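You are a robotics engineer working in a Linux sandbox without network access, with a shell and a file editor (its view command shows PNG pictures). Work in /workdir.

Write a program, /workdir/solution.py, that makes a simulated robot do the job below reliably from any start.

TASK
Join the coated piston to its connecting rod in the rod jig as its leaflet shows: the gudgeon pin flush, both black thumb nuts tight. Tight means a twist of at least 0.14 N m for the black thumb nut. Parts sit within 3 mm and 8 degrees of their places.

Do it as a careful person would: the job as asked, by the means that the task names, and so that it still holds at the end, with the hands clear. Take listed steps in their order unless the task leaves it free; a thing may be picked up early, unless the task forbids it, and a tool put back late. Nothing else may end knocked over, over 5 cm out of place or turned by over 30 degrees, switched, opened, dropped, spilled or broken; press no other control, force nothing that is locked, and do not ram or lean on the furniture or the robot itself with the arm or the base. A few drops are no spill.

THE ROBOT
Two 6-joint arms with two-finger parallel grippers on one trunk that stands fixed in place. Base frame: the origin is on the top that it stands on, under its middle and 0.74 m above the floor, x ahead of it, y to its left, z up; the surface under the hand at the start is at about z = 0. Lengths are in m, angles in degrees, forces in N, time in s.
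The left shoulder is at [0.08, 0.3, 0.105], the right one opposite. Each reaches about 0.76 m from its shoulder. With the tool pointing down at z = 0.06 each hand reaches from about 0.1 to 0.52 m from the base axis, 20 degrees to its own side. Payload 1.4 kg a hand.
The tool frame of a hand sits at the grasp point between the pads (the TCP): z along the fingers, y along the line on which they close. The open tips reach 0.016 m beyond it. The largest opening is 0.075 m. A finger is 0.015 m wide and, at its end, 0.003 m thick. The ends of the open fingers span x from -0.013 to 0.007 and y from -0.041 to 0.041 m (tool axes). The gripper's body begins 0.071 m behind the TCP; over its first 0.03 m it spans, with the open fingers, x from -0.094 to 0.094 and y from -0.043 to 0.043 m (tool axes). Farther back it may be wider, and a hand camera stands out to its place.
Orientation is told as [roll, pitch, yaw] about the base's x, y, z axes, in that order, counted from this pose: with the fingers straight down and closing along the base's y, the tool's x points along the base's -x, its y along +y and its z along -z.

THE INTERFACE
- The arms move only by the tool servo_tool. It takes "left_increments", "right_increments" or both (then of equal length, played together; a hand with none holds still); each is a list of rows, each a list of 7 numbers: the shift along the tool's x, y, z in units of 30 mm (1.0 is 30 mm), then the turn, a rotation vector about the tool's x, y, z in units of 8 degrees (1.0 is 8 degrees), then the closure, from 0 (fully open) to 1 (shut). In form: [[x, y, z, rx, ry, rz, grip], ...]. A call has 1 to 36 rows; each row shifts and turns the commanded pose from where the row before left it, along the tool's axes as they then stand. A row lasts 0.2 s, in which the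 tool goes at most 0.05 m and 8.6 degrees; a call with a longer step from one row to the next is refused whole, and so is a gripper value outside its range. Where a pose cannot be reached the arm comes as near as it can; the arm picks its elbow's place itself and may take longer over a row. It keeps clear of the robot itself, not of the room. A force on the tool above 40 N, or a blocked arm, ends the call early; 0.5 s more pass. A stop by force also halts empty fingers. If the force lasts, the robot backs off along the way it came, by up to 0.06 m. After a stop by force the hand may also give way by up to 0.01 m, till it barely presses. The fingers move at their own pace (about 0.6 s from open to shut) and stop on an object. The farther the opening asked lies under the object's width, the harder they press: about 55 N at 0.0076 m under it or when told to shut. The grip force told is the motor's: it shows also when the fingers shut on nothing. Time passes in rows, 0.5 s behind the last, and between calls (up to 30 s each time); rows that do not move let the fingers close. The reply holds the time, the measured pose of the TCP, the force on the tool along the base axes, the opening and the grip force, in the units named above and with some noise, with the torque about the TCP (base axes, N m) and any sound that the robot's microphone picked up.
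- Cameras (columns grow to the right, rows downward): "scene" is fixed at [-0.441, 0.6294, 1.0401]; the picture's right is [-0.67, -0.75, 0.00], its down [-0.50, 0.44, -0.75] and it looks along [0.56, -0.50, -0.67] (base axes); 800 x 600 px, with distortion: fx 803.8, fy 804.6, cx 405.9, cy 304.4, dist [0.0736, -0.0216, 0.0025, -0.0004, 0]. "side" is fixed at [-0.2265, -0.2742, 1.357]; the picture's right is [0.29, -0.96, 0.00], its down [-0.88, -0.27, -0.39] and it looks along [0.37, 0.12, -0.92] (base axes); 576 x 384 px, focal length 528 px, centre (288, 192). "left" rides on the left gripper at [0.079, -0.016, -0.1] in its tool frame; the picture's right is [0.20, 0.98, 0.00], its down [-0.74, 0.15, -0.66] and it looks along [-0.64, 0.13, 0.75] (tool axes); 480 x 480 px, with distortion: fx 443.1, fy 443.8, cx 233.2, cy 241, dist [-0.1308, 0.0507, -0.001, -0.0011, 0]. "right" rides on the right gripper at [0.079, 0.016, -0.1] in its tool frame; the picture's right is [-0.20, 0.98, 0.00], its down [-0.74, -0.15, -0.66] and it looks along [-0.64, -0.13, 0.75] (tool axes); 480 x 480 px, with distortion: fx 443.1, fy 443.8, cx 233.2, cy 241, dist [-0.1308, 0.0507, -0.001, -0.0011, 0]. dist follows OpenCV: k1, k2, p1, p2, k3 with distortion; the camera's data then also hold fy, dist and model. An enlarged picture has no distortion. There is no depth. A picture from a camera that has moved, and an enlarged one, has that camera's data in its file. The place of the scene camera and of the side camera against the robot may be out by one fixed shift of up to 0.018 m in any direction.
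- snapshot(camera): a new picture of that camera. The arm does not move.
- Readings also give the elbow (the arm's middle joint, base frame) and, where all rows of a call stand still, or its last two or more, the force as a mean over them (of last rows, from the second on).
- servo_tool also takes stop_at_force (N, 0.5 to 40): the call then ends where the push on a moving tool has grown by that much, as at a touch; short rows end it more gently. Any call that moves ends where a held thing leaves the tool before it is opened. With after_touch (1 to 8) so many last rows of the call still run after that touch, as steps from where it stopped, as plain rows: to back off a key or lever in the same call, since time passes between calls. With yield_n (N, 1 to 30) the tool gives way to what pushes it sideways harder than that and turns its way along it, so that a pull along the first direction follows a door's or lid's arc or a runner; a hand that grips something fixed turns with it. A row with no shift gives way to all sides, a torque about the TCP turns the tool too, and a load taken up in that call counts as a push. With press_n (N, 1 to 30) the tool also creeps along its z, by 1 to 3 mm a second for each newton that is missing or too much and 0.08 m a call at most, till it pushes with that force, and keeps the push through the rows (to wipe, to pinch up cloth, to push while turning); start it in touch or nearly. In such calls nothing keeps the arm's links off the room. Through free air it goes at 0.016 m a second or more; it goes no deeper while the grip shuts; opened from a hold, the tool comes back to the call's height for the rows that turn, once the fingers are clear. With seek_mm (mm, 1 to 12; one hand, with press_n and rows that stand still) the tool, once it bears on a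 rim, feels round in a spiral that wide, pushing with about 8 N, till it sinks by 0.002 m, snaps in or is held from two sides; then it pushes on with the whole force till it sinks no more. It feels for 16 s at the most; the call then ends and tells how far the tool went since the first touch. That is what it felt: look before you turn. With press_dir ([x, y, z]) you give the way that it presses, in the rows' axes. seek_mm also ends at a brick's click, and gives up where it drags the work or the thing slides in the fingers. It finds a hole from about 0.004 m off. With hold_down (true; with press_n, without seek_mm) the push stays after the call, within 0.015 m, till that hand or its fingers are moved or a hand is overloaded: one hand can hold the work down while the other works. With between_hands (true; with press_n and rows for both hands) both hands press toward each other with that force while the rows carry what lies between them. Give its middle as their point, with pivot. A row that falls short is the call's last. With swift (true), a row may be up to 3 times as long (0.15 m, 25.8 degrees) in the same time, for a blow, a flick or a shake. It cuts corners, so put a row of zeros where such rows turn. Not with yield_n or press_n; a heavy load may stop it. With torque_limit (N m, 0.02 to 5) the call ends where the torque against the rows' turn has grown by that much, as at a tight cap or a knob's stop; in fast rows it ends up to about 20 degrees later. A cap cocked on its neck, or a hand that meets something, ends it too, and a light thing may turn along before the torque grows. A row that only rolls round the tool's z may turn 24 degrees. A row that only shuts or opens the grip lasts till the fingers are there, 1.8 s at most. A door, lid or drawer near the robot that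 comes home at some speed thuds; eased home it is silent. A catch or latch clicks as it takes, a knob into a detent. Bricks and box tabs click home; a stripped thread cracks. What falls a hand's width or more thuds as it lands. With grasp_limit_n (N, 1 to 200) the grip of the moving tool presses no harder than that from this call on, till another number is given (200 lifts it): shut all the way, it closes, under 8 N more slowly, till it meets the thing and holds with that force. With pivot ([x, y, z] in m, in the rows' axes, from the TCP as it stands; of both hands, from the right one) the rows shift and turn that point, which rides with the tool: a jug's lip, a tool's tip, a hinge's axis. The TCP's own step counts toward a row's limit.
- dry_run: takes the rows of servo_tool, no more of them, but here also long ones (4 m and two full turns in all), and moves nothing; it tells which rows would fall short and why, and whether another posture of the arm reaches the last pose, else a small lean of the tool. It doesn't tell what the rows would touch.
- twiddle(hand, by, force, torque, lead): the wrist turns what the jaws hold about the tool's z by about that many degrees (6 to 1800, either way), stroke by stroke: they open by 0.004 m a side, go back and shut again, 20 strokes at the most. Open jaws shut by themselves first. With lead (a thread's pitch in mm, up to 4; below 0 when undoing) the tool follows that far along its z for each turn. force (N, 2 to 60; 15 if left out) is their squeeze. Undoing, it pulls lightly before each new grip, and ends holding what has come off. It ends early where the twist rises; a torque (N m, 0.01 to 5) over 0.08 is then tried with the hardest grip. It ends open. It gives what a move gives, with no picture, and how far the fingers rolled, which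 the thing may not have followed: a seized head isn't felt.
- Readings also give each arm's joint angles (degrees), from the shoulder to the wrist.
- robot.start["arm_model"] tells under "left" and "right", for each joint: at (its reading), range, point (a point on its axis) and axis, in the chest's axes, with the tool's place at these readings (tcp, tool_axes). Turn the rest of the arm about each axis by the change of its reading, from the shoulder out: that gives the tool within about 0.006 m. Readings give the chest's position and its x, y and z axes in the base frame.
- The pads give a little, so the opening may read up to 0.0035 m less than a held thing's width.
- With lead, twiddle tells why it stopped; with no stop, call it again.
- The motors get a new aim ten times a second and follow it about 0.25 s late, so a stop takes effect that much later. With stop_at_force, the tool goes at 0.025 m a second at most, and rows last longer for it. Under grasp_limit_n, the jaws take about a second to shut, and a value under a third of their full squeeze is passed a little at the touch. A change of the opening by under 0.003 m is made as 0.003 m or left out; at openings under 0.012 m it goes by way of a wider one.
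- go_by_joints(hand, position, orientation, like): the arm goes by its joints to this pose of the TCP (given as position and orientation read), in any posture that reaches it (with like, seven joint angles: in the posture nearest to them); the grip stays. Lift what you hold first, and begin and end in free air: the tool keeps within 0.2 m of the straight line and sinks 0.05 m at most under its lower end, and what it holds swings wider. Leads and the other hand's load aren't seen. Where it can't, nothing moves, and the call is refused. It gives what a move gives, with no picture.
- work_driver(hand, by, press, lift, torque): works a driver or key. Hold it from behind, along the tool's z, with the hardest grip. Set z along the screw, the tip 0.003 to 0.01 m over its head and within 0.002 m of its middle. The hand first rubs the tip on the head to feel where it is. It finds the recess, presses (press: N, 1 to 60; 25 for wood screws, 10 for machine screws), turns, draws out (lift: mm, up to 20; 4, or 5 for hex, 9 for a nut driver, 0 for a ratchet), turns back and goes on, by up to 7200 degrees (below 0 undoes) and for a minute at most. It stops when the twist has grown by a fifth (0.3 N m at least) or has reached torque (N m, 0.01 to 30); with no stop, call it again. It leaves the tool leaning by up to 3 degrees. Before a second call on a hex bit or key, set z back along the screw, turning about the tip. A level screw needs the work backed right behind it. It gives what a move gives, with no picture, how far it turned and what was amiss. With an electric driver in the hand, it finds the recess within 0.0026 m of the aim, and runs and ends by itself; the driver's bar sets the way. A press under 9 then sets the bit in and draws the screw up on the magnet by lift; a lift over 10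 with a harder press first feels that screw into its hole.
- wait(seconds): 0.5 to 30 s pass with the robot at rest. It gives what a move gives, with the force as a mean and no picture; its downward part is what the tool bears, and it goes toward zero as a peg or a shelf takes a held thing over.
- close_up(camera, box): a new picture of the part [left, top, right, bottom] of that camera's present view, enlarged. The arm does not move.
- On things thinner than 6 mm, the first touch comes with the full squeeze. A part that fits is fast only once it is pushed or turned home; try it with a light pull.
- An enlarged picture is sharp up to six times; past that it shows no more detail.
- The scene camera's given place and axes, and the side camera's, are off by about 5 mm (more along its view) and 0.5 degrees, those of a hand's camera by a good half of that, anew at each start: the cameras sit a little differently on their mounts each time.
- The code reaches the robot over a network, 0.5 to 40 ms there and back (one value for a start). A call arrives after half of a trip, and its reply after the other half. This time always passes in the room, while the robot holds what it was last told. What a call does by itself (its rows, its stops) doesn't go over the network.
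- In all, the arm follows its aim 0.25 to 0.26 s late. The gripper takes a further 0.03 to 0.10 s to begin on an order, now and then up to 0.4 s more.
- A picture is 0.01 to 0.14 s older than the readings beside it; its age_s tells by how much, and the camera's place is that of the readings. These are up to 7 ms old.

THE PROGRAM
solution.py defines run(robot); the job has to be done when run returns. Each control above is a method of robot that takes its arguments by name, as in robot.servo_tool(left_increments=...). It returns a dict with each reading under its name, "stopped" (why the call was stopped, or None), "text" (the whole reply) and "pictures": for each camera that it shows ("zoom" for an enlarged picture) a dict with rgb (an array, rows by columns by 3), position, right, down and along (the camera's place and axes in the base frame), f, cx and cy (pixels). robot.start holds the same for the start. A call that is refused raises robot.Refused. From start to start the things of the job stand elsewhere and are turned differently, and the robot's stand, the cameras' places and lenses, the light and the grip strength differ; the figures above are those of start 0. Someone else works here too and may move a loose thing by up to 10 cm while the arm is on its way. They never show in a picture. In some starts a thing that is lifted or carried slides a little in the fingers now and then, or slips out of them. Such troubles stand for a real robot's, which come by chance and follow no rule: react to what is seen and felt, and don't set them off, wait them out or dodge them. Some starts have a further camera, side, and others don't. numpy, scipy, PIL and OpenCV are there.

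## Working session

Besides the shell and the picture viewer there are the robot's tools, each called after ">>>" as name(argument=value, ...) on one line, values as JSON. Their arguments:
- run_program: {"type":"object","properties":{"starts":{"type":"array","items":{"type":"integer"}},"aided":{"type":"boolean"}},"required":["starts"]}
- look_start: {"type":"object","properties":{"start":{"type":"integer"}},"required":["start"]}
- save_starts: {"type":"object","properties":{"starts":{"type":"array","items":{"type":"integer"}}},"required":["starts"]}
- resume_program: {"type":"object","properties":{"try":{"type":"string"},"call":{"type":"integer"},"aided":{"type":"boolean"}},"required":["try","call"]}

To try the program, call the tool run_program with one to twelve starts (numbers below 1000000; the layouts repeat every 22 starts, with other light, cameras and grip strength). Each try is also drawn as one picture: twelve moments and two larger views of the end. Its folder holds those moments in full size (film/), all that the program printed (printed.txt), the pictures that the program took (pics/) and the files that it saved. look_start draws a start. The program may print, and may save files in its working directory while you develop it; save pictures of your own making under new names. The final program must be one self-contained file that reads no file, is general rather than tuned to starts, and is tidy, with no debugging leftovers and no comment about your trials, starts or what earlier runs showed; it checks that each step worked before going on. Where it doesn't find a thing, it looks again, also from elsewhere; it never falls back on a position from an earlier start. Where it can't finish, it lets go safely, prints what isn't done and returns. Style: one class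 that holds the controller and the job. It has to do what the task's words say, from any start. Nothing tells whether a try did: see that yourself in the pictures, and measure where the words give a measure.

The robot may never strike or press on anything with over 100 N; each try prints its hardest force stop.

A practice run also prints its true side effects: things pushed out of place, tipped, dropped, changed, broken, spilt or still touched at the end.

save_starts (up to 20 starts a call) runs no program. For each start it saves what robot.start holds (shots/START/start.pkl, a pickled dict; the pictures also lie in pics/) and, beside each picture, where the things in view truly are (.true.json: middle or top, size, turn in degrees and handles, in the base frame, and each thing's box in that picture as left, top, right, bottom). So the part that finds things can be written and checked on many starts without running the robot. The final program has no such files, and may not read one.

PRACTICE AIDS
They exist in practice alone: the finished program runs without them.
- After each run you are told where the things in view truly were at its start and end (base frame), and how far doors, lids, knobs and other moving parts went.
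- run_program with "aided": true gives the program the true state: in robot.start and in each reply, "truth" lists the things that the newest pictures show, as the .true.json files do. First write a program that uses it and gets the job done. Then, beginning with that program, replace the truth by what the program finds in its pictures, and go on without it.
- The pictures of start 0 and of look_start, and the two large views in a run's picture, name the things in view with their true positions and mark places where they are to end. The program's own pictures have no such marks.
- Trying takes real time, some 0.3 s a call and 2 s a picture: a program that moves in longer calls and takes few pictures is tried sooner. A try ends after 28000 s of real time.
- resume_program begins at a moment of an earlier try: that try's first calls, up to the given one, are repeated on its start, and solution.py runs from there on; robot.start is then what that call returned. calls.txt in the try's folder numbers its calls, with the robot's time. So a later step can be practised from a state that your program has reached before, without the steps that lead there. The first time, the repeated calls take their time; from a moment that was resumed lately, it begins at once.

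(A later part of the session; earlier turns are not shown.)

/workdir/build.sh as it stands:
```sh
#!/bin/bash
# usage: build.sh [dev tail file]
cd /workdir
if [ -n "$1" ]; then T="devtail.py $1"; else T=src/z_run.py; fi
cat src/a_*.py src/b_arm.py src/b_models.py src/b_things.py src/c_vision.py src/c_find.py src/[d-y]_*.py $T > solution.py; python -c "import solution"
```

>>> run_program(starts=[1059,1060,1061,1062,1063,1064,1065,1066,1067,1068,1069,1070])

```text
start 1059: the program ran to its end; ended at 2335 s after 1496 calls; force stops 0; side effects: none; picture: runs/045_start1059/film.png
truly, at the start (base frame, m): 
truly, at the end (base frame, m): crown guard middle [0.345, -0.11, 0.016], turned 66.0 degrees; coated piston middle [0.345, -0.11, 0.034], turned 179.0 degrees; connecting rod middle [0.345, -0.11, 0.086], turned -180.0 degrees; gudgeon pin middle [0.345, -0.11, 0.04], turned 0.0 degrees; bearing shell middle [0.346, -0.11, 0.103], turned -180.0 degrees; shell keeper middle [0.346, -0.11, 0.112], turned 0.0 degrees; bearing shell middle [0.346, -0.11, 0.123], turned -180.0 degrees; rod cap middle [0.346, -0.11, 0.125], turned 0.0 degrees; black thumb nut middle [0.374, -0.11, 0.139], turned -112.0 degrees; black thumb nut middle [0.318, -0.11, 0.14], turned -122.0 degrees; wide bright piston middle [0.327, 0.285, 0.023], turned 10.0 degrees; narrow bright piston middle [0.245, 0.285, 0.02], turned -20.0 degrees; wide bright piston middle [0.245, 0.38, 0.023], turned -65.0 degrees; ribbed parts rest middle [0.265, -0.31, 0.005], turned -90.0 degrees; narrow bright piston middle [0.327, 0.38, 0.02], turned -130.0 degrees; steel piston pin middle [0.322, -0.58, 0.167], turned 0.0 degrees
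At the rod: the rod is not in the hand.
At the rod: the rod is not in the hand.
At the lower shell: the shell is not where it was.
The piston is on its rod: the pin is flush and both nuts are tight.
cpu 381

start 1060: the program ran to its end; ended at 2389 s after 1663 calls; force stops 0; side effects: none; picture: runs/045_start1060/film.png
truly, at the start (base frame, m): 
truly, at the end (base frame, m): crown guard middle [0.295, -0.06, 0.016], turned -94.0 degrees; coated piston middle [0.295, -0.06, 0.034], turned 0.0 degrees; connecting rod middle [0.295, -0.06, 0.086], turned -180.0 degrees; gudgeon pin middle [0.295, -0.06, 0.04], turned 0.0 degrees; bearing shell middle [0.294, -0.06, 0.103], turned 0.0 degrees; shell keeper middle [0.294, -0.06, 0.112], turned 0.0 degrees; bearing shell middle [0.294, -0.06, 0.123], turned -180.0 degrees; rod cap middle [0.294, -0.06, 0.125], turned -1.0 degrees; black thumb nut middle [0.322, -0.06, 0.14], turned -165.0 degrees; black thumb nut middle [0.266, -0.06, 0.139], turned 175.0 degrees; wide bright piston middle [0.277, 0.335, 0.023], turned 10.0 degrees; steel piston pin middle [0.272, -0.53, 0.167], turned 0.0 degrees; steel piston pin middle [0.346, -0.53, 0.167], turned 0.0 degrees; narrow bright piston middle [0.195, 0.335, 0.02], turned -20.0 degrees; ribbed parts rest middle [0.215, -0.26, 0.005], turned -90.0 degrees; grey pin tray middle [0.29, -0.55, 0.143], turned 0.0 degrees
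At the piston: the piston is not where it was.
The piston is on its rod: the pin is flush and both nuts are tight.
cpu 365

start 1061: the program ran to its end; ended at 2198 s after 1383 calls; force stops 0; side effects: none; picture: runs/045_start1061/film.png
truly, at the start (base frame, m): 
truly, at the end (base frame, m): crown guard middle [0.345, -0.21, 0.016], turned 167.0 degrees; coated piston middle [0.346, -0.21, 0.034], turned 0.0 degrees; connecting rod middle [0.346, -0.21, 0.086], turned -180.0 degrees; gudgeon pin middle [0.345, -0.21, 0.04], turned 0.0 degrees; bearing shell middle [0.346, -0.21, 0.103], turned -180.0 degrees; shell keeper middle [0.346, -0.211, 0.112], turned -180.0 degrees; bearing shell middle [0.346, -0.21, 0.123], turned 0.0 degrees; rod cap middle [0.345, -0.21, 0.125], turned -180.0 degrees; black thumb nut middle [0.374, -0.21, 0.139], turned -119.0 degrees; black thumb nut middle [0.318, -0.21, 0.14], turned -131.0 degrees; narrow bright piston middle [0.327, 0.28, 0.02], turned -130.0 degrees; wide bright piston middle [0.245, 0.28, 0.023], turned -65.0 degrees; wide bright piston middle [0.327, 0.185, 0.023], turned 10.0 degrees; narrow bright piston middle [0.245, 0.185, 0.02], turned -20.0 degrees; ribbed parts rest middle [0.265, -0.41, 0.005], turned -90.0 degrees; marking pallet middle [0.345, 0.46, 0.045], turned -90.0 degrees
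At the gudgeon pin: the pin is not where it was.
The piston is on its rod: the pin is flush and both nuts are tight.
cpu 356

start 1062: the program ran to its end; ended at 2223 s after 1505 calls; force stops 0; side effects: none; picture: runs/045_start1062/film.png
truly, at the start (base frame, m): 
truly, at the end (base frame, m): crown guard middle [0.295, -0.06, 0.016], turned 157.0 degrees; coated piston middle [0.295, -0.06, 0.034], turned -1.0 degrees; connecting rod middle [0.295, -0.06, 0.086], turned -179.0 degrees; gudgeon pin middle [0.295, -0.06, 0.04], turned 179.0 degrees; bearing shell middle [0.294, -0.06, 0.103], turned 1.0 degrees; shell keeper middle [0.294, -0.061, 0.112], turned -179.0 degrees; bearing shell middle [0.294, -0.061, 0.123], turned -179.0 degrees; rod cap middle [0.294, -0.06, 0.125], turned -180.0 degrees; black thumb nut middle [0.266, -0.06, 0.139], turned 53.0 degrees; black thumb nut middle [0.322, -0.06, 0.14], turned 80.0 degrees; wide bright piston middle [0.277, 0.335, 0.023], turned 10.0 degrees; steel piston pin middle [0.272, -0.53, 0.167], turned 0.0 degrees; steel piston pin middle [0.346, -0.53, 0.167], turned 0.0 degrees; narrow bright piston middle [0.195, 0.335, 0.02], turned -20.0 degrees; ribbed parts rest middle [0.215, -0.26, 0.005], turned -90.0 degrees; narrow bright piston middle [0.277, 0.43, 0.02], turned -130.0 degrees
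The piston is on its rod: the pin is flush and both nuts are tight.
cpu 336

start 1063: the program ran to its end; ended at 2224 s after 1459 calls; force stops 0; side effects: none; picture: runs/045_start1063/film.png
truly, at the start (base frame, m): 
truly, at the end (base frame, m): crown guard middle [0.295, -0.06, 0.016], turned -157.0 degrees; coated piston middle [0.295, -0.061, 0.034], turned -1.0 degrees; connecting rod middle [0.295, -0.061, 0.086], turned 180.0 degrees; gudgeon pin middle [0.296, -0.061, 0.04], turned 179.0 degrees; bearing shell middle [0.295, -0.061, 0.103], turned 0.0 degrees; shell keeper middle [0.295, -0.061, 0.112], turned -180.0 degrees; bearing shell middle [0.294, -0.061, 0.123], turned -180.0 degrees; rod cap middle [0.294, -0.06, 0.125], turned -179.0 degrees; black thumb nut middle [0.322, -0.061, 0.14], turned 145.0 degrees; black thumb nut middle [0.266, -0.061, 0.139], turned 16.0 degrees; wide bright piston middle [0.277, 0.335, 0.023], turned 10.0 degrees; steel piston pin middle [0.346, -0.53, 0.167], turned 0.0 degrees; steel piston pin middle [0.272, -0.53, 0.167], turned 0.0 degrees; narrow bright piston middle [0.195, 0.335, 0.02], turned -20.0 degrees; narrow bright piston middle [0.277, 0.43, 0.02], turned -130.0 degrees; grey pin tray middle [0.29, -0.55, 0.143], turned 0.0 degrees
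At the gudgeon pin: the pin was lost from sight.
At the journal: the spool does not lie as it seemed to.
The piston is on its rod: the pin is flush and both nuts are tight.
cpu 378

start 1064: the program ran to its end; ended at 2063 s after 1317 calls; force stops 0; side effects: none; picture: runs/045_start1064/film.png
truly, at the start (base frame, m): 
truly, at the end (base frame, m): crown guard middle [0.295, -0.06, 0.016], turned 29.0 degrees; coated piston middle [0.295, -0.06, 0.034], turned 180.0 degrees; connecting rod middle [0.295, -0.06, 0.086], turned -180.0 degrees; gudgeon pin middle [0.295, -0.06, 0.04], turned 0.0 degrees; bearing shell middle [0.296, -0.06, 0.103], turned 0.0 degrees; shell keeper middle [0.296, -0.061, 0.112], turned -180.0 degrees; bearing shell middle [0.296, -0.06, 0.123], turned -180.0 degrees; rod cap middle [0.295, -0.06, 0.125], turned -180.0 degrees; black thumb nut middle [0.268, -0.06, 0.14], turned -38.0 degrees; black thumb nut middle [0.324, -0.06, 0.139], turned 168.0 degrees; wide bright piston middle [0.277, 0.335, 0.023], turned 10.0 degrees; steel piston pin middle [0.272, -0.53, 0.167], turned 0.0 degrees; steel piston pin middle [0.346, -0.53, 0.167], turned 0.0 degrees; narrow bright piston middle [0.195, 0.335, 0.02], turned -20.0 degrees; ribbed parts rest middle [0.218, -0.243, 0.005], turned -90.0 degrees; grey pin tray middle [0.29, -0.55, 0.143], turned 0.0 degrees
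At the gudgeon pin: the pin is not where it was.
The piston is on its rod: the pin is flush and both nuts are tight.
cpu 377

start 1065: the program ran to its end; ended at 2332 s after 1554 calls; force stops 0; side effects: none; picture: runs/045_start1065/film.png
truly, at the start (base frame, m): 
truly, at the end (base frame, m): crown guard middle [0.345, -0.11, 0.016], turned 4.0 degrees; coated piston middle [0.345, -0.11, 0.034], turned 180.0 degrees; connecting rod middle [0.345, -0.11, 0.086], turned -179.0 degrees; gudgeon pin middle [0.345, -0.11, 0.04], turned -1.0 degrees; bearing shell middle [0.344, -0.11, 0.103], turned -179.0 degrees; shell keeper middle [0.344, -0.11, 0.112], turned -179.0 degrees; bearing shell middle [0.344, -0.11, 0.123], turned -179.0 degrees; rod cap middle [0.344, -0.11, 0.125], turned 1.0 degrees; black thumb nut middle [0.316, -0.11, 0.139], turned 72.0 degrees; black thumb nut middle [0.372, -0.11, 0.14], turned 39.0 degrees; wide bright piston middle [0.327, 0.285, 0.023], turned 10.0 degrees; narrow bright piston middle [0.245, 0.285, 0.02], turned -20.0 degrees; narrow bright piston middle [0.327, 0.38, 0.02], turned -130.0 degrees; ribbed parts rest middle [0.265, -0.31, 0.005], turned -90.0 degrees; steel piston pin middle [0.322, -0.58, 0.167], turned 0.0 degrees; mask plate middle [0.457, 0.322, 0.013], turned -90.0 degrees
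At the lower shell: the shell has slid in the fingers.
The piston is on its rod: the pin is flush and both nuts are tight.
cpu 374

start 1066: the program ran to its end; ended at 2124 s after 1401 calls; force stops 0; side effects: none; picture: runs/045_start1066/film.png
truly, at the start (base frame, m): 
truly, at the end (base frame, m): crown guard middle [0.295, -0.06, 0.016], turned -160.0 degrees; coated piston middle [0.295, -0.06, 0.034], turned 0.0 degrees; connecting rod middle [0.296, -0.061, 0.086], turned 180.0 degrees; gudgeon pin middle [0.295, -0.061, 0.04], turned 0.0 degrees; bearing shell middle [0.296, -0.061, 0.103], turned 0.0 degrees; shell keeper middle [0.296, -0.061, 0.113], turned 180.0 degrees; bearing shell middle [0.296, -0.061, 0.123], turned 180.0 degrees; rod cap middle [0.296, -0.061, 0.125], turned 179.0 degrees; black thumb nut middle [0.268, -0.061, 0.14], turned -10.0 degrees; black thumb nut middle [0.324, -0.061, 0.139], turned 60.0 degrees; wide bright piston middle [0.277, 0.335, 0.023], turned 10.0 degrees; steel piston pin middle [0.346, -0.53, 0.167], turned 0.0 degrees; steel piston pin middle [0.272, -0.53, 0.167], turned 0.0 degrees; narrow bright piston middle [0.195, 0.335, 0.02], turned -20.0 degrees; narrow bright piston middle [0.277, 0.43, 0.02], turned -130.0 degrees; grey pin tray middle [0.29, -0.55, 0.143], turned 0.0 degrees
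At the rod: the rod is not in the hand.
At the upper shell: the shell is not in the hand.
At the far nut: the nut does not lie as it seemed to.
The piston is on its rod: the pin is flush and both nuts are tight.
cpu 360

start 1067: the program ran to its end; ended at 2523 s after 1689 calls; force stops 0; side effects: none; picture: runs/045_start1067/film.png
truly, at the start (base frame, m): 
truly, at the end (base frame, m): crown guard middle [0.295, -0.059, 0.016], turned -163.0 degrees; coated piston middle [0.295, -0.06, 0.034], turned 179.0 degrees; connecting rod middle [0.295, -0.06, 0.086], turned -179.0 degrees; gudgeon pin middle [0.295, -0.06, 0.04], turned -1.0 degrees; bearing shell middle [0.295, -0.06, 0.103], turned 1.0 degrees; shell keeper middle [0.295, -0.06, 0.112], turned 1.0 degrees; bearing shell middle [0.296, -0.06, 0.123], turned -179.0 degrees; rod cap middle [0.295, -0.06, 0.125], turned -179.0 degrees; black thumb nut middle [0.323, -0.06, 0.14], turned 153.0 degrees; black thumb nut middle [0.267, -0.06, 0.14], turned -62.0 degrees; wide bright piston middle [0.277, 0.335, 0.023], turned 10.0 degrees; steel piston pin middle [0.272, -0.53, 0.167], turned 0.0 degrees; steel piston pin middle [0.346, -0.53, 0.167], turned 0.0 degrees; narrow bright piston middle [0.195, 0.335, 0.02], turned -20.0 degrees; narrow bright piston middle [0.277, 0.43, 0.02], turned -130.0 degrees; ribbed parts rest middle [0.215, -0.26, 0.005], turned -90.0 degrees
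At the near nut: the nut is not in the hand.
The piston is on its rod: the pin is flush and both nuts are tight.
cpu 430

start 1068: the program ran to its end; ended at 2267 s after 1474 calls; force stops 0; side effects: none; picture: runs/045_start1068/film.png
truly, at the start (base frame, m): 
truly, at the end (base frame, m): crown guard middle [0.296, -0.16, 0.016], turned -11.0 degrees; coated piston middle [0.295, -0.16, 0.034], turned 180.0 degrees; connecting rod middle [0.295, -0.16, 0.086], turned 180.0 degrees; gudgeon pin middle [0.295, -0.16, 0.04], turned 179.0 degrees; bearing shell middle [0.296, -0.16, 0.103], turned 0.0 degrees; shell keeper middle [0.296, -0.161, 0.113], turned 180.0 degrees; bearing shell middle [0.296, -0.161, 0.123], turned 180.0 degrees; rod cap middle [0.295, -0.161, 0.125], turned 180.0 degrees; black thumb nut middle [0.324, -0.16, 0.139], turned -20.0 degrees; black thumb nut middle [0.268, -0.16, 0.14], turned 162.0 degrees; wide bright piston middle [0.277, 0.235, 0.023], turned 10.0 degrees; narrow bright piston middle [0.277, 0.33, 0.02], turned -130.0 degrees; wide bright piston middle [0.195, 0.33, 0.023], turned -65.0 degrees; narrow bright piston middle [0.195, 0.235, 0.02], turned -20.0 degrees; ribbed parts rest middle [0.215, -0.36, 0.005], turned -90.0 degrees; mask plate middle [0.407, 0.272, 0.013], turned -90.0 degrees
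At the cup: the hand was held up on its way to the cup.
The piston is on its rod: the pin is flush and both nuts are tight.
cpu 377

start 1069: the program ran to its end; ended at 2319 s after 1546 calls; force stops 0; side effects: none; picture: runs/045_start1069/film.png
truly, at the start (base frame, m): 
truly, at the end (base frame, m): crown guard middle [0.295, -0.06, 0.016], turned -175.0 degrees; coated piston middle [0.296, -0.06, 0.034], turned 0.0 degrees; connecting rod middle [0.295, -0.06, 0.086], turned 180.0 degrees; gudgeon pin middle [0.296, -0.06, 0.04], turned 179.0 degrees; bearing shell middle [0.294, -0.06, 0.103], turned 0.0 degrees; shell keeper middle [0.294, -0.06, 0.112], turned 0.0 degrees; bearing shell middle [0.294, -0.06, 0.123], turned 179.0 degrees; rod cap middle [0.294, -0.06, 0.125], turned -1.0 degrees; black thumb nut middle [0.321, -0.06, 0.14], turned -152.0 degrees; black thumb nut middle [0.265, -0.06, 0.139], turned -14.0 degrees; wide bright piston middle [0.277, 0.335, 0.023], turned 10.0 degrees; steel piston pin middle [0.272, -0.53, 0.167], turned 0.0 degrees; steel piston pin middle [0.346, -0.53, 0.167], turned 0.0 degrees; narrow bright piston middle [0.195, 0.335, 0.02], turned -20.0 degrees; ribbed parts rest middle [0.215, -0.26, 0.005], turned -90.0 degrees; grey pin tray middle [0.29, -0.55, 0.143], turned 0.0 degrees
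The piston is on its rod: the pin is flush and both nuts are tight.
cpu 370

start 1070: the program ran to its end; ended at 2549 s after 1736 calls; force stops 0; side effects: none; picture: runs/045_start1070/film.png
truly, at the start (base frame, m): 
truly, at the end (base frame, m): crown guard middle [0.345, -0.109, 0.016], turned -34.0 degrees; coated piston middle [0.345, -0.11, 0.034], turned 0.0 degrees; connecting rod middle [0.345, -0.11, 0.086], turned 1.0 degrees; gudgeon pin middle [0.345, -0.11, 0.04], turned 179.0 degrees; bearing shell middle [0.346, -0.11, 0.103], turned -179.0 degrees; shell keeper middle [0.346, -0.11, 0.112], turned 1.0 degrees; bearing shell middle [0.346, -0.11, 0.123], turned -180.0 degrees; rod cap middle [0.345, -0.11, 0.125], turned 0.0 degrees; black thumb nut middle [0.318, -0.11, 0.14], turned -11.0 degrees; black thumb nut middle [0.374, -0.11, 0.139], turned -155.0 degrees; wide bright piston middle [0.327, 0.285, 0.023], turned 10.0 degrees; narrow bright piston middle [0.245, 0.285, 0.02], turned -20.0 degrees; narrow bright piston middle [0.327, 0.38, 0.02], turned -130.0 degrees; wide bright piston middle [0.245, 0.38, 0.023], turned -65.0 degrees; ribbed parts rest middle [0.265, -0.31, 0.005], turned -90.0 degrees; steel piston pin middle [0.322, -0.58, 0.167], turned 0.0 degrees
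At the near nut: the nut is not in the hand.
At the far nut: the hand was held up at the far nut.
The piston is on its rod: the pin is flush and both nuts are tight.
cpu 447
```

View /workdir/runs/045_start1070/film.png

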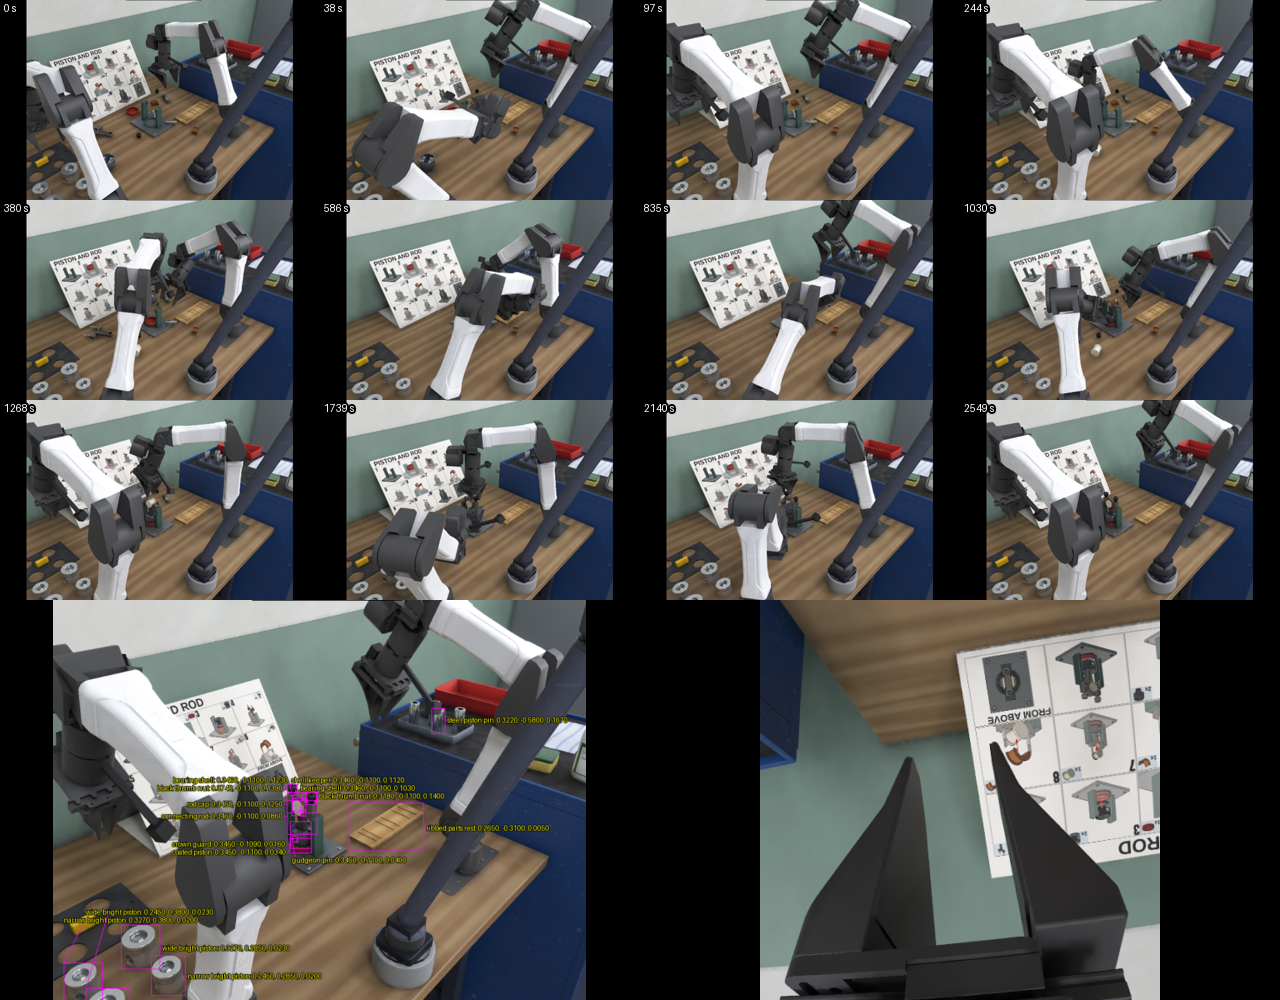

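```bash
cd /workdir && ./build.sh && wc solution.py && sed -n 1,330p solution.py
```

```text
  2611  17230 141950 solution.py
"""Joins the coated piston to its connecting rod in the rod jig, in the leaflet's order.

Everything is found by fitting the edges of small meshes to the pictures. One Kalman filter keeps the parts' poses and
the arms' and cameras' errors, and learns from each sighting. One hand carries a part while the other one's camera
watches it from the side, and short pulses bring the soft joints to rest within the fit's play. After a mishap the
hands are emptied, the part is looked for again and the step begins afresh.
"""
from contextlib import suppress
from functools import cache
from itertools import chain, islice, product
from types import SimpleNamespace as Record

import cv2
import numpy as np
from scipy.linalg import block_diag
from scipy.ndimage import maximum_filter
from scipy.sparse.csgraph import dijkstra
from scipy.spatial import ConvexHull, cKDTree
from scipy.spatial.transform import Rotation

MM = 1e-3
DEG = np.pi / 180
EX, EY, EZ = np.eye(3)
DOWN = np.diag([-1.0, 1.0, -1.0])
FINE_WEIGHTS = np.array([1, 1, 1, 0.03, 0.03, 0.03])


# ---------------------------------------------------------------- poses

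def rotation(vector):
    return cv2.Rodrigues(np.asarray(vector, float))[0]


def rotation_vector(matrix):
    return Rotation.from_matrix(matrix[:3, :3]).as_rotvec()


def frame(position=(0, 0, 0), axes=None):
    pose = np.eye(4)
    pose[:3, 3] = position
    if axes is not None:
        pose[:3, :3] = axes
    return pose


def turned(axis, degrees):
    return frame(axes=rotation(np.asarray(axis) * degrees * DEG))


def inverse(pose):
    return np.linalg.inv(pose)


def carry(pose, points):
    if pose.ndim == 2:
        return np.asarray(points) @ pose[:3, :3].T + pose[:3, 3]
    return points @ pose[..., :3, :3].swapaxes(-1, -2) + pose[..., None, :3, 3]


def twist_pose(twist):
    return frame(twist[:3], rotation(twist[3:]))


def pose_twist(pose):
    return np.r_[pose[:3, 3], rotation_vector(pose)]


def spread(millimetres, degrees):
    return np.r_[np.ones(3) * millimetres * MM, np.ones(3) * degrees * DEG]


def twist_effects(pose, point):
    """How a point moves and turns in the room for a twist in the axes of a pose."""
    axes = pose[:3, :3].T
    return np.r_[np.c_[axes, 0 * axes], np.c_[np.cross(axes, point - pose[:3, 3]), axes]].T


def gap_at(point, pose, goal):
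    """The shift of a point, and the turn, that take a pose to a goal."""
    return pose_twist(frame(-point) @ goal @ inverse(pose) @ frame(point))


def square_root(covariance):
    scale = np.outer(FINE_WEIGHTS, FINE_WEIGHTS)
    values, vectors = np.linalg.eigh(covariance * scale)
    return (vectors * np.sqrt(values)) @ vectors.T / FINE_WEIGHTS[:, None]


def axes_along(z):
    x = unit(np.cross(np.eye(3)[np.argmin(np.abs(z))], z))
    return np.c_[x, np.cross(unit(z), x), unit(z)]


def unit(vectors):
    return vectors / (np.linalg.norm(vectors, axis=-1, keepdims=True) + 1e-15)


def angle_between(a, b):
    return np.degrees(np.arccos(np.clip(unit(a) @ unit(b), -1, 1)))


# ---------------------------------------------------------------- meshes (dimensions in mm)

def triangulate(polygon):
    """Cuts a simple polygon into triangles, ear by ear."""
    def area(a, b, c):
        return (b[0] - a[0]) * (c[1] - a[1]) - (b[1] - a[1]) * (c[0] - a[0])

    left, triangles = list(range(len(polygon))), []
    sign = np.sign(sum(area(polygon[0], polygon[i - 1], polygon[i]) for i in left))
    while len(left) > 2:
        for i in range(len(left)):
            corner = [left[i - 2], left[i - 1], left[i]]
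            a, b, c = (polygon[k] for k in corner)
            others = (polygon[k] for k in left if k not in corner)
            if sign * area(a, b, c) > 1e-9 and not any(
                    min(sign * area(a, b, p), sign * area(b, c, p), sign * area(c, a, p)) > -1e-9 for p in others):
                break
        triangles.append(corner)
        left.remove(corner[1])
    return triangles


def sweep(sections, outline=None):
    """A solid through a row of cross-sections: capped if their outline is given, else a ring."""
    m, n = sections.shape[:2]
    faces = []
    for i, j in product(range(m if outline is None else m - 1), range(n)):
        a, b, c, d = i * n + j, i * n + (j + 1) % n, (i + 1) % m * n + (j + 1) % n, (i + 1) % m * n + j
        faces += [[a, b, c], [a, c, d]]
    if outline is not None:
        for a, b, c in triangulate(outline):
            faces += [[c, b, a], [k + (m - 1) * n for k in (a, b, c)]]
    return sections.reshape(-1, 3) * MM, np.array(faces)


def prism(outline, start, end, axis='y'):
    """Draws an outline along an axis; the outline is given in the two other coordinates."""
    sections = [np.insert(np.array(outline, float), 'xyz'.index(axis), at, axis=1) for at in (start, end)]
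    return sweep(np.array(sections), outline)


def block(x0, x1, y0, y1, z0, z1):
    return prism([(x0, z0), (x1, z0), (x1, z1), (x0, z1)], y0, y1)


def lathe(profile, axis='z', at=(0, 0, 0), arc=None, sides=32):
    """Turns a (radius, length) profile about an axis, all round or over an arc in degrees."""
    radius, length = np.array(profile, float).T
    angles = np.linspace(*arc, sides // 2 + 1) if arc else np.arange(sides) * 360 / sides
    sections = [np.insert(np.outer(radius, [np.cos(a), np.sin(a)]), 'xyz'.index(axis), length, axis=1)
                for a in angles * DEG]
    return sweep(np.array(sections) + at, profile if arc else None)


def tube(inner, outer, start, end, **where):
    return lathe([(inner, start), (outer, start), (outer, end), (inner, end)], **where)


def hull(points):
    points = np.array(points, float) * MM
    faces = ConvexHull(points).simplices
    a, b, c = points[faces].transpose(1, 0, 2)
    inward = np.sum(np.cross(b - a, c - a) * (a - points.mean(0)), axis=1) < 0
    faces[inward] = faces[inward, ::-1]
    return points, faces


def mesh(*solids, gloss=1.0):
    """Joins solids and lists the edges that can show in a picture: creases and possible outlines.

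    Gloss tells how many times less sure than usual these edges are, where the surface mirrors what lies round it."""
    points, faces = np.zeros((0, 3)), np.zeros((0, 3), int)
    for solid_points, solid_faces in solids:
        if np.linalg.det(solid_points[solid_faces]).sum() < 0:
            solid_faces = solid_faces[:, ::-1]
        points, faces = np.r_[points, solid_points], np.r_[faces, solid_faces + len(points)]
    a, b, c = points[faces].transpose(1, 0, 2)
    normals = np.cross(b - a, c - a)
    areas = np.linalg.norm(normals, axis=1) / 2
    faces, normals, areas = faces[areas > 1e-12], unit(normals[areas > 1e-12]), areas[areas > 1e-12]
    ends = np.sort(np.stack([faces, np.roll(faces, -1, axis=1)], axis=2).reshape(-1, 2), axis=1)
    order = np.lexsort(ends.T)
    shared = np.flatnonzero((ends[order[1:]] == ends[order[:-1]]).all(1))
    edges, sides = ends[order[shared]], np.c_[order[shared], order[shared + 1]] // 3
    bend = np.sum(normals[sides[:, 0]] * normals[sides[:, 1]], axis=1)
    keep = bend < np.cos(1 * DEG)
    low, high = points.min(0), points.max(0)
    return Record(gloss=gloss, points=points, faces=faces, normals=normals, areas=areas, edges=edges[keep],
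                  sides=sides[keep], crease=bend[keep] < np.cos(32 * DEG), middle=(low + high) / 2, clouds={},
                  radius=np.linalg.norm(points - (low + high) / 2, axis=1).max())


def surface_points(shape, spacing):
    """Points spread over a mesh, about a spacing apart, with its corners."""
    rng = np.random.default_rng(0)
    count = int(6 * shape.areas.sum() / spacing ** 2)
    chosen = shape.faces[rng.choice(len(shape.faces), count, p=shape.areas / shape.areas.sum())]
    points = np.r_[shape.points, np.einsum('ij,ijk->ik', rng.dirichlet([1, 1, 1], count), shape.points[chosen])]
    return points[np.unique(np.round(points / spacing), axis=0, return_index=True)[1]]


# ---------------------------------------------------------------- the arms

HANDS = ('left', 'right')
OTHER = {'left': 'right', 'right': 'left'}
WIDEST = 0.075
ARM_BASE = {'left': frame((0.06, 0.3, 0)), 'right': frame((0.06, -0.3, 0))}
SHOULDER, UPPER_ARM, FOREARM, WRIST = np.array([[20, 0, 105], [0, 0, 264], [245, 0, 60], [74, 0, 0]]) * MM
FLANGE_TO_TOOL = frame((166.3 * MM, 0, -44 * MM), rotation(90 * DEG * EY))
JOINT_AXES = (2, 1, 1, 1, 2, 0)
JOINT_LOW = np.array([-147, -87, -87, -88, -87, -117]) * DEG
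JOINT_HIGH = np.array([147, 117, 84, 88, 87, 117]) * DEG
LEVERS = np.array([0.35, 0.4, 0.35, 0.25, 0.18, 0.13])

# The joints' friction: how far they trail when they move, how large a pulse breaks them loose (the first and the last
# rebound from pulses), how much of the excess they then go, how that grows with the step, and how unevenly they go.
# The first joint has some backlash, which a slight push keeps on one side.
LAG = np.array([0.4, 1.05, 1.0, 0.7, 0.6, 0.55]) * DEG
BREAKS = np.array([0, 1.45, 1.3, 0.9, 0.7, 0]) * DEG
PULSE_GAIN = 0.45
PULSE_GROWTH = np.array([0, 1.1, 0.9, 0, 0, 0]) / DEG
JUMPS = np.array([0.25, 0.17, 0.17, 0.12, 0.06, 0.4]) * DEG
BACKLASH = np.array([0.15, 0, 0, 0, 0, 0]) * DEG
PRELOAD = np.array([0.2, 0, 0, 0, 0, 0]) * DEG
MOST_SAG = np.array([0.9, 1, 1.2, 1.5, 1, 1]) * DEG
STIFFNESS = np.array([80, 80, 80, 12, 12, 12])
JOINT_SETS = np.array(list(product((0, 1), repeat=6)))[1:]

BACK_OFF, LIFT, PICK_GAP, RELEASE_GAP = np.array([45, 40, 5, 3]) * MM
ROOMS = np.array([2, 1.2, 0.7]) * MM
SHYNESS, BERTH = 16 * MM, 5 * MM

# What sightings teach about an arm: its joints' offsets and their play, its base's shift and its camera's mount.
OFFSETS, PLAY, SHIFT, MOUNT = slice(0, 6), slice(6, 12), slice(12, 15), slice(15, 21)
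ARM_DOUBT = np.r_[np.array([2, 1, 1, 4, 1.5, 1.5]) * DEG, [0.25 * DEG] * 6, 0.02, 0.02, 0.001,
                  [0.4 * MM] * 3, [0.3 * DEG] * 3]
PARKED = np.array([0, -15, -5, 80, 0, 0]) * DEG


def link_frames(base, joints):
    """The frames of the six links and of the tool, for any array of joint angles."""
    joints = np.asarray(joints)
    pose, frames = base, []
    for k, origin in enumerate((np.zeros(3), SHOULDER, UPPER_ARM, FOREARM, WRIST, np.zeros(3))):
        step = np.tile(frame(origin), joints.shape[:-1] + (1, 1))
        a, b = (JOINT_AXES[k] + 1) % 3, (JOINT_AXES[k] + 2) % 3
        step[..., a, a] = step[..., b, b] = np.cos(joints[..., k])
        step[..., b, a] = np.sin(joints[..., k])
        step[..., a, b] = -step[..., b, a]
        pose = pose @ step
        frames.append(pose)
    return frames + [pose @ FLANGE_TO_TOOL]


def forward(base, joints):
    return link_frames(base, joints)[-1]


def backward(base, tools):
    """The joint angles, elbow up, for any array of tool poses; not numbers where out of reach."""
    flange = inverse(base) @ tools @ inverse(FLANGE_TO_TOOL)
    x, y, z = np.moveaxis(flange[..., :3, 3], -1, 0)
    turn = np.arctan2(y, x)
    cos, sin = np.cos(turn)[..., None], np.sin(turn)[..., None]
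    ahead = cos * flange[..., 0, :3] + sin * flange[..., 1, :3]
    aside = cos * flange[..., 1, :3] - sin * flange[..., 0, :3]
    pitch = np.arctan2(-flange[..., 2, 0], ahead[..., 0])
    out = np.hypot(x, y) - SHOULDER[0] - WRIST[0] * np.cos(pitch)
    up = z - SHOULDER[2] + WRIST[0] * np.sin(pitch)
    upper, fore, span = UPPER_ARM[2], np.linalg.norm(FOREARM), np.hypot(out, up)
    with np.errstate(invalid='ignore'):
        shoulder = np.arctan2(out, up) - np.arccos((span ** 2 + upper ** 2 - fore ** 2) / (2 * span * upper))
    slope = np.arctan2(upper * np.cos(shoulder) - up, out - upper * np.sin(shoulder))
    slope += np.arctan2(FOREARM[2], FOREARM[0])
    return np.stack([turn, shoulder, slope - shoulder, pitch - slope, np.arcsin(np.clip(aside[..., 0], -1, 1)),
                     np.arctan2(-aside[..., 2], aside[..., 1])], axis=-1)


def joint_margin(joints):
    """Degrees to the nearest end of a joint's range; a stretched elbow counts as one."""
    margins = np.minimum(joints - JOINT_LOW, JOINT_HIGH - joints) / DEG
    return np.nan_to_num(np.minimum(margins.min(-1), joints[..., 2] / DEG + 60), nan=-99)


def joint_effects(base, joints, point):
    """How a point of the hand moves and turns for each joint: a column of six for each."""
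    frames = link_frames(base, joints)
    axes = np.array([frames[k][:3, JOINT_AXES[k]] for k in range(6)])
    return np.c_[np.cross(axes, point - np.array([each[:3, 3] for each in frames[:6]])), axes].T


def read_tool(readings, hand):
    axes = Rotation.from_euler('xyz', readings[hand + '_orientation'], degrees=True).as_matrix()
    return frame(readings[hand + '_position'], axes @ DOWN)


def read_joints(readings, hand):
    """The joint angles that agree best with their own rounded readings and with those of the tool's pose."""
    side = 1 if hand == 'right' else -1
    joints = (np.delete(readings[hand + '_joint angles'], 2) - [0, 0, 90, 0, 90, 0]) * [side, 1, 1, 1, -side, side] * DEG
    tool, noise = forward(ARM_BASE[hand], joints), spread(0.1, 0.04)
    effects = joint_effects(ARM_BASE[hand], joints, tool[:3, 3]) / noise[:, None]
    gap = gap_at(tool[:3, 3], tool, read_tool(readings, hand)) / noise
    return joints + np.linalg.solve(effects.T @ effects + np.eye(6) / (0.032 * DEG) ** 2, effects.T @ gap)


def steadiest_move(effects, gap):
    """The move that closes a gap, given in tolerances, with those joints whose jumps disturb it least."""
    options = effects * JOINT_SETS[:, None]
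    normal = options.swapaxes(1, 2) @ options + np.eye(6) / (4 * DEG) ** 2
    moves = np.linalg.solve(normal, options.swapaxes(1, 2) @ gap[:, None])
    left = np.linalg.norm(gap - (options @ moves)[..., 0], axis=1)
    noise = JOINT_SETS * (JUMPS + 0.25 * np.minimum(np.abs(moves[..., 0]), DEG)) * np.linalg.norm(effects, axis=0)
    return moves[np.argmin(np.sum(noise ** 2, axis=1) + left ** 2 + 100 * np.maximum(left - 0.7, 0)), :, 0]


def backed(tools, length):
    """Tool poses drawn back: upward in the plane between the fingers, unless they lean far."""
    moved, upward = np.array(tools), EZ - tools[..., 2:3, 1] * tools[..., :3, 1]
    moved[..., :3, 3] += length * np.where(tools[..., 2:3, 2] < -0.89, upward, -tools[..., :3, 2])
    return moved


def joint_steps(start, goal, length):
    """Joint angles from start to goal, in steps that move the hand by about a length."""
    count = int(np.abs((goal - start) * LEVERS).sum() / length) + 1
    return np.linspace(start, goal, count + 1)[1:]
```

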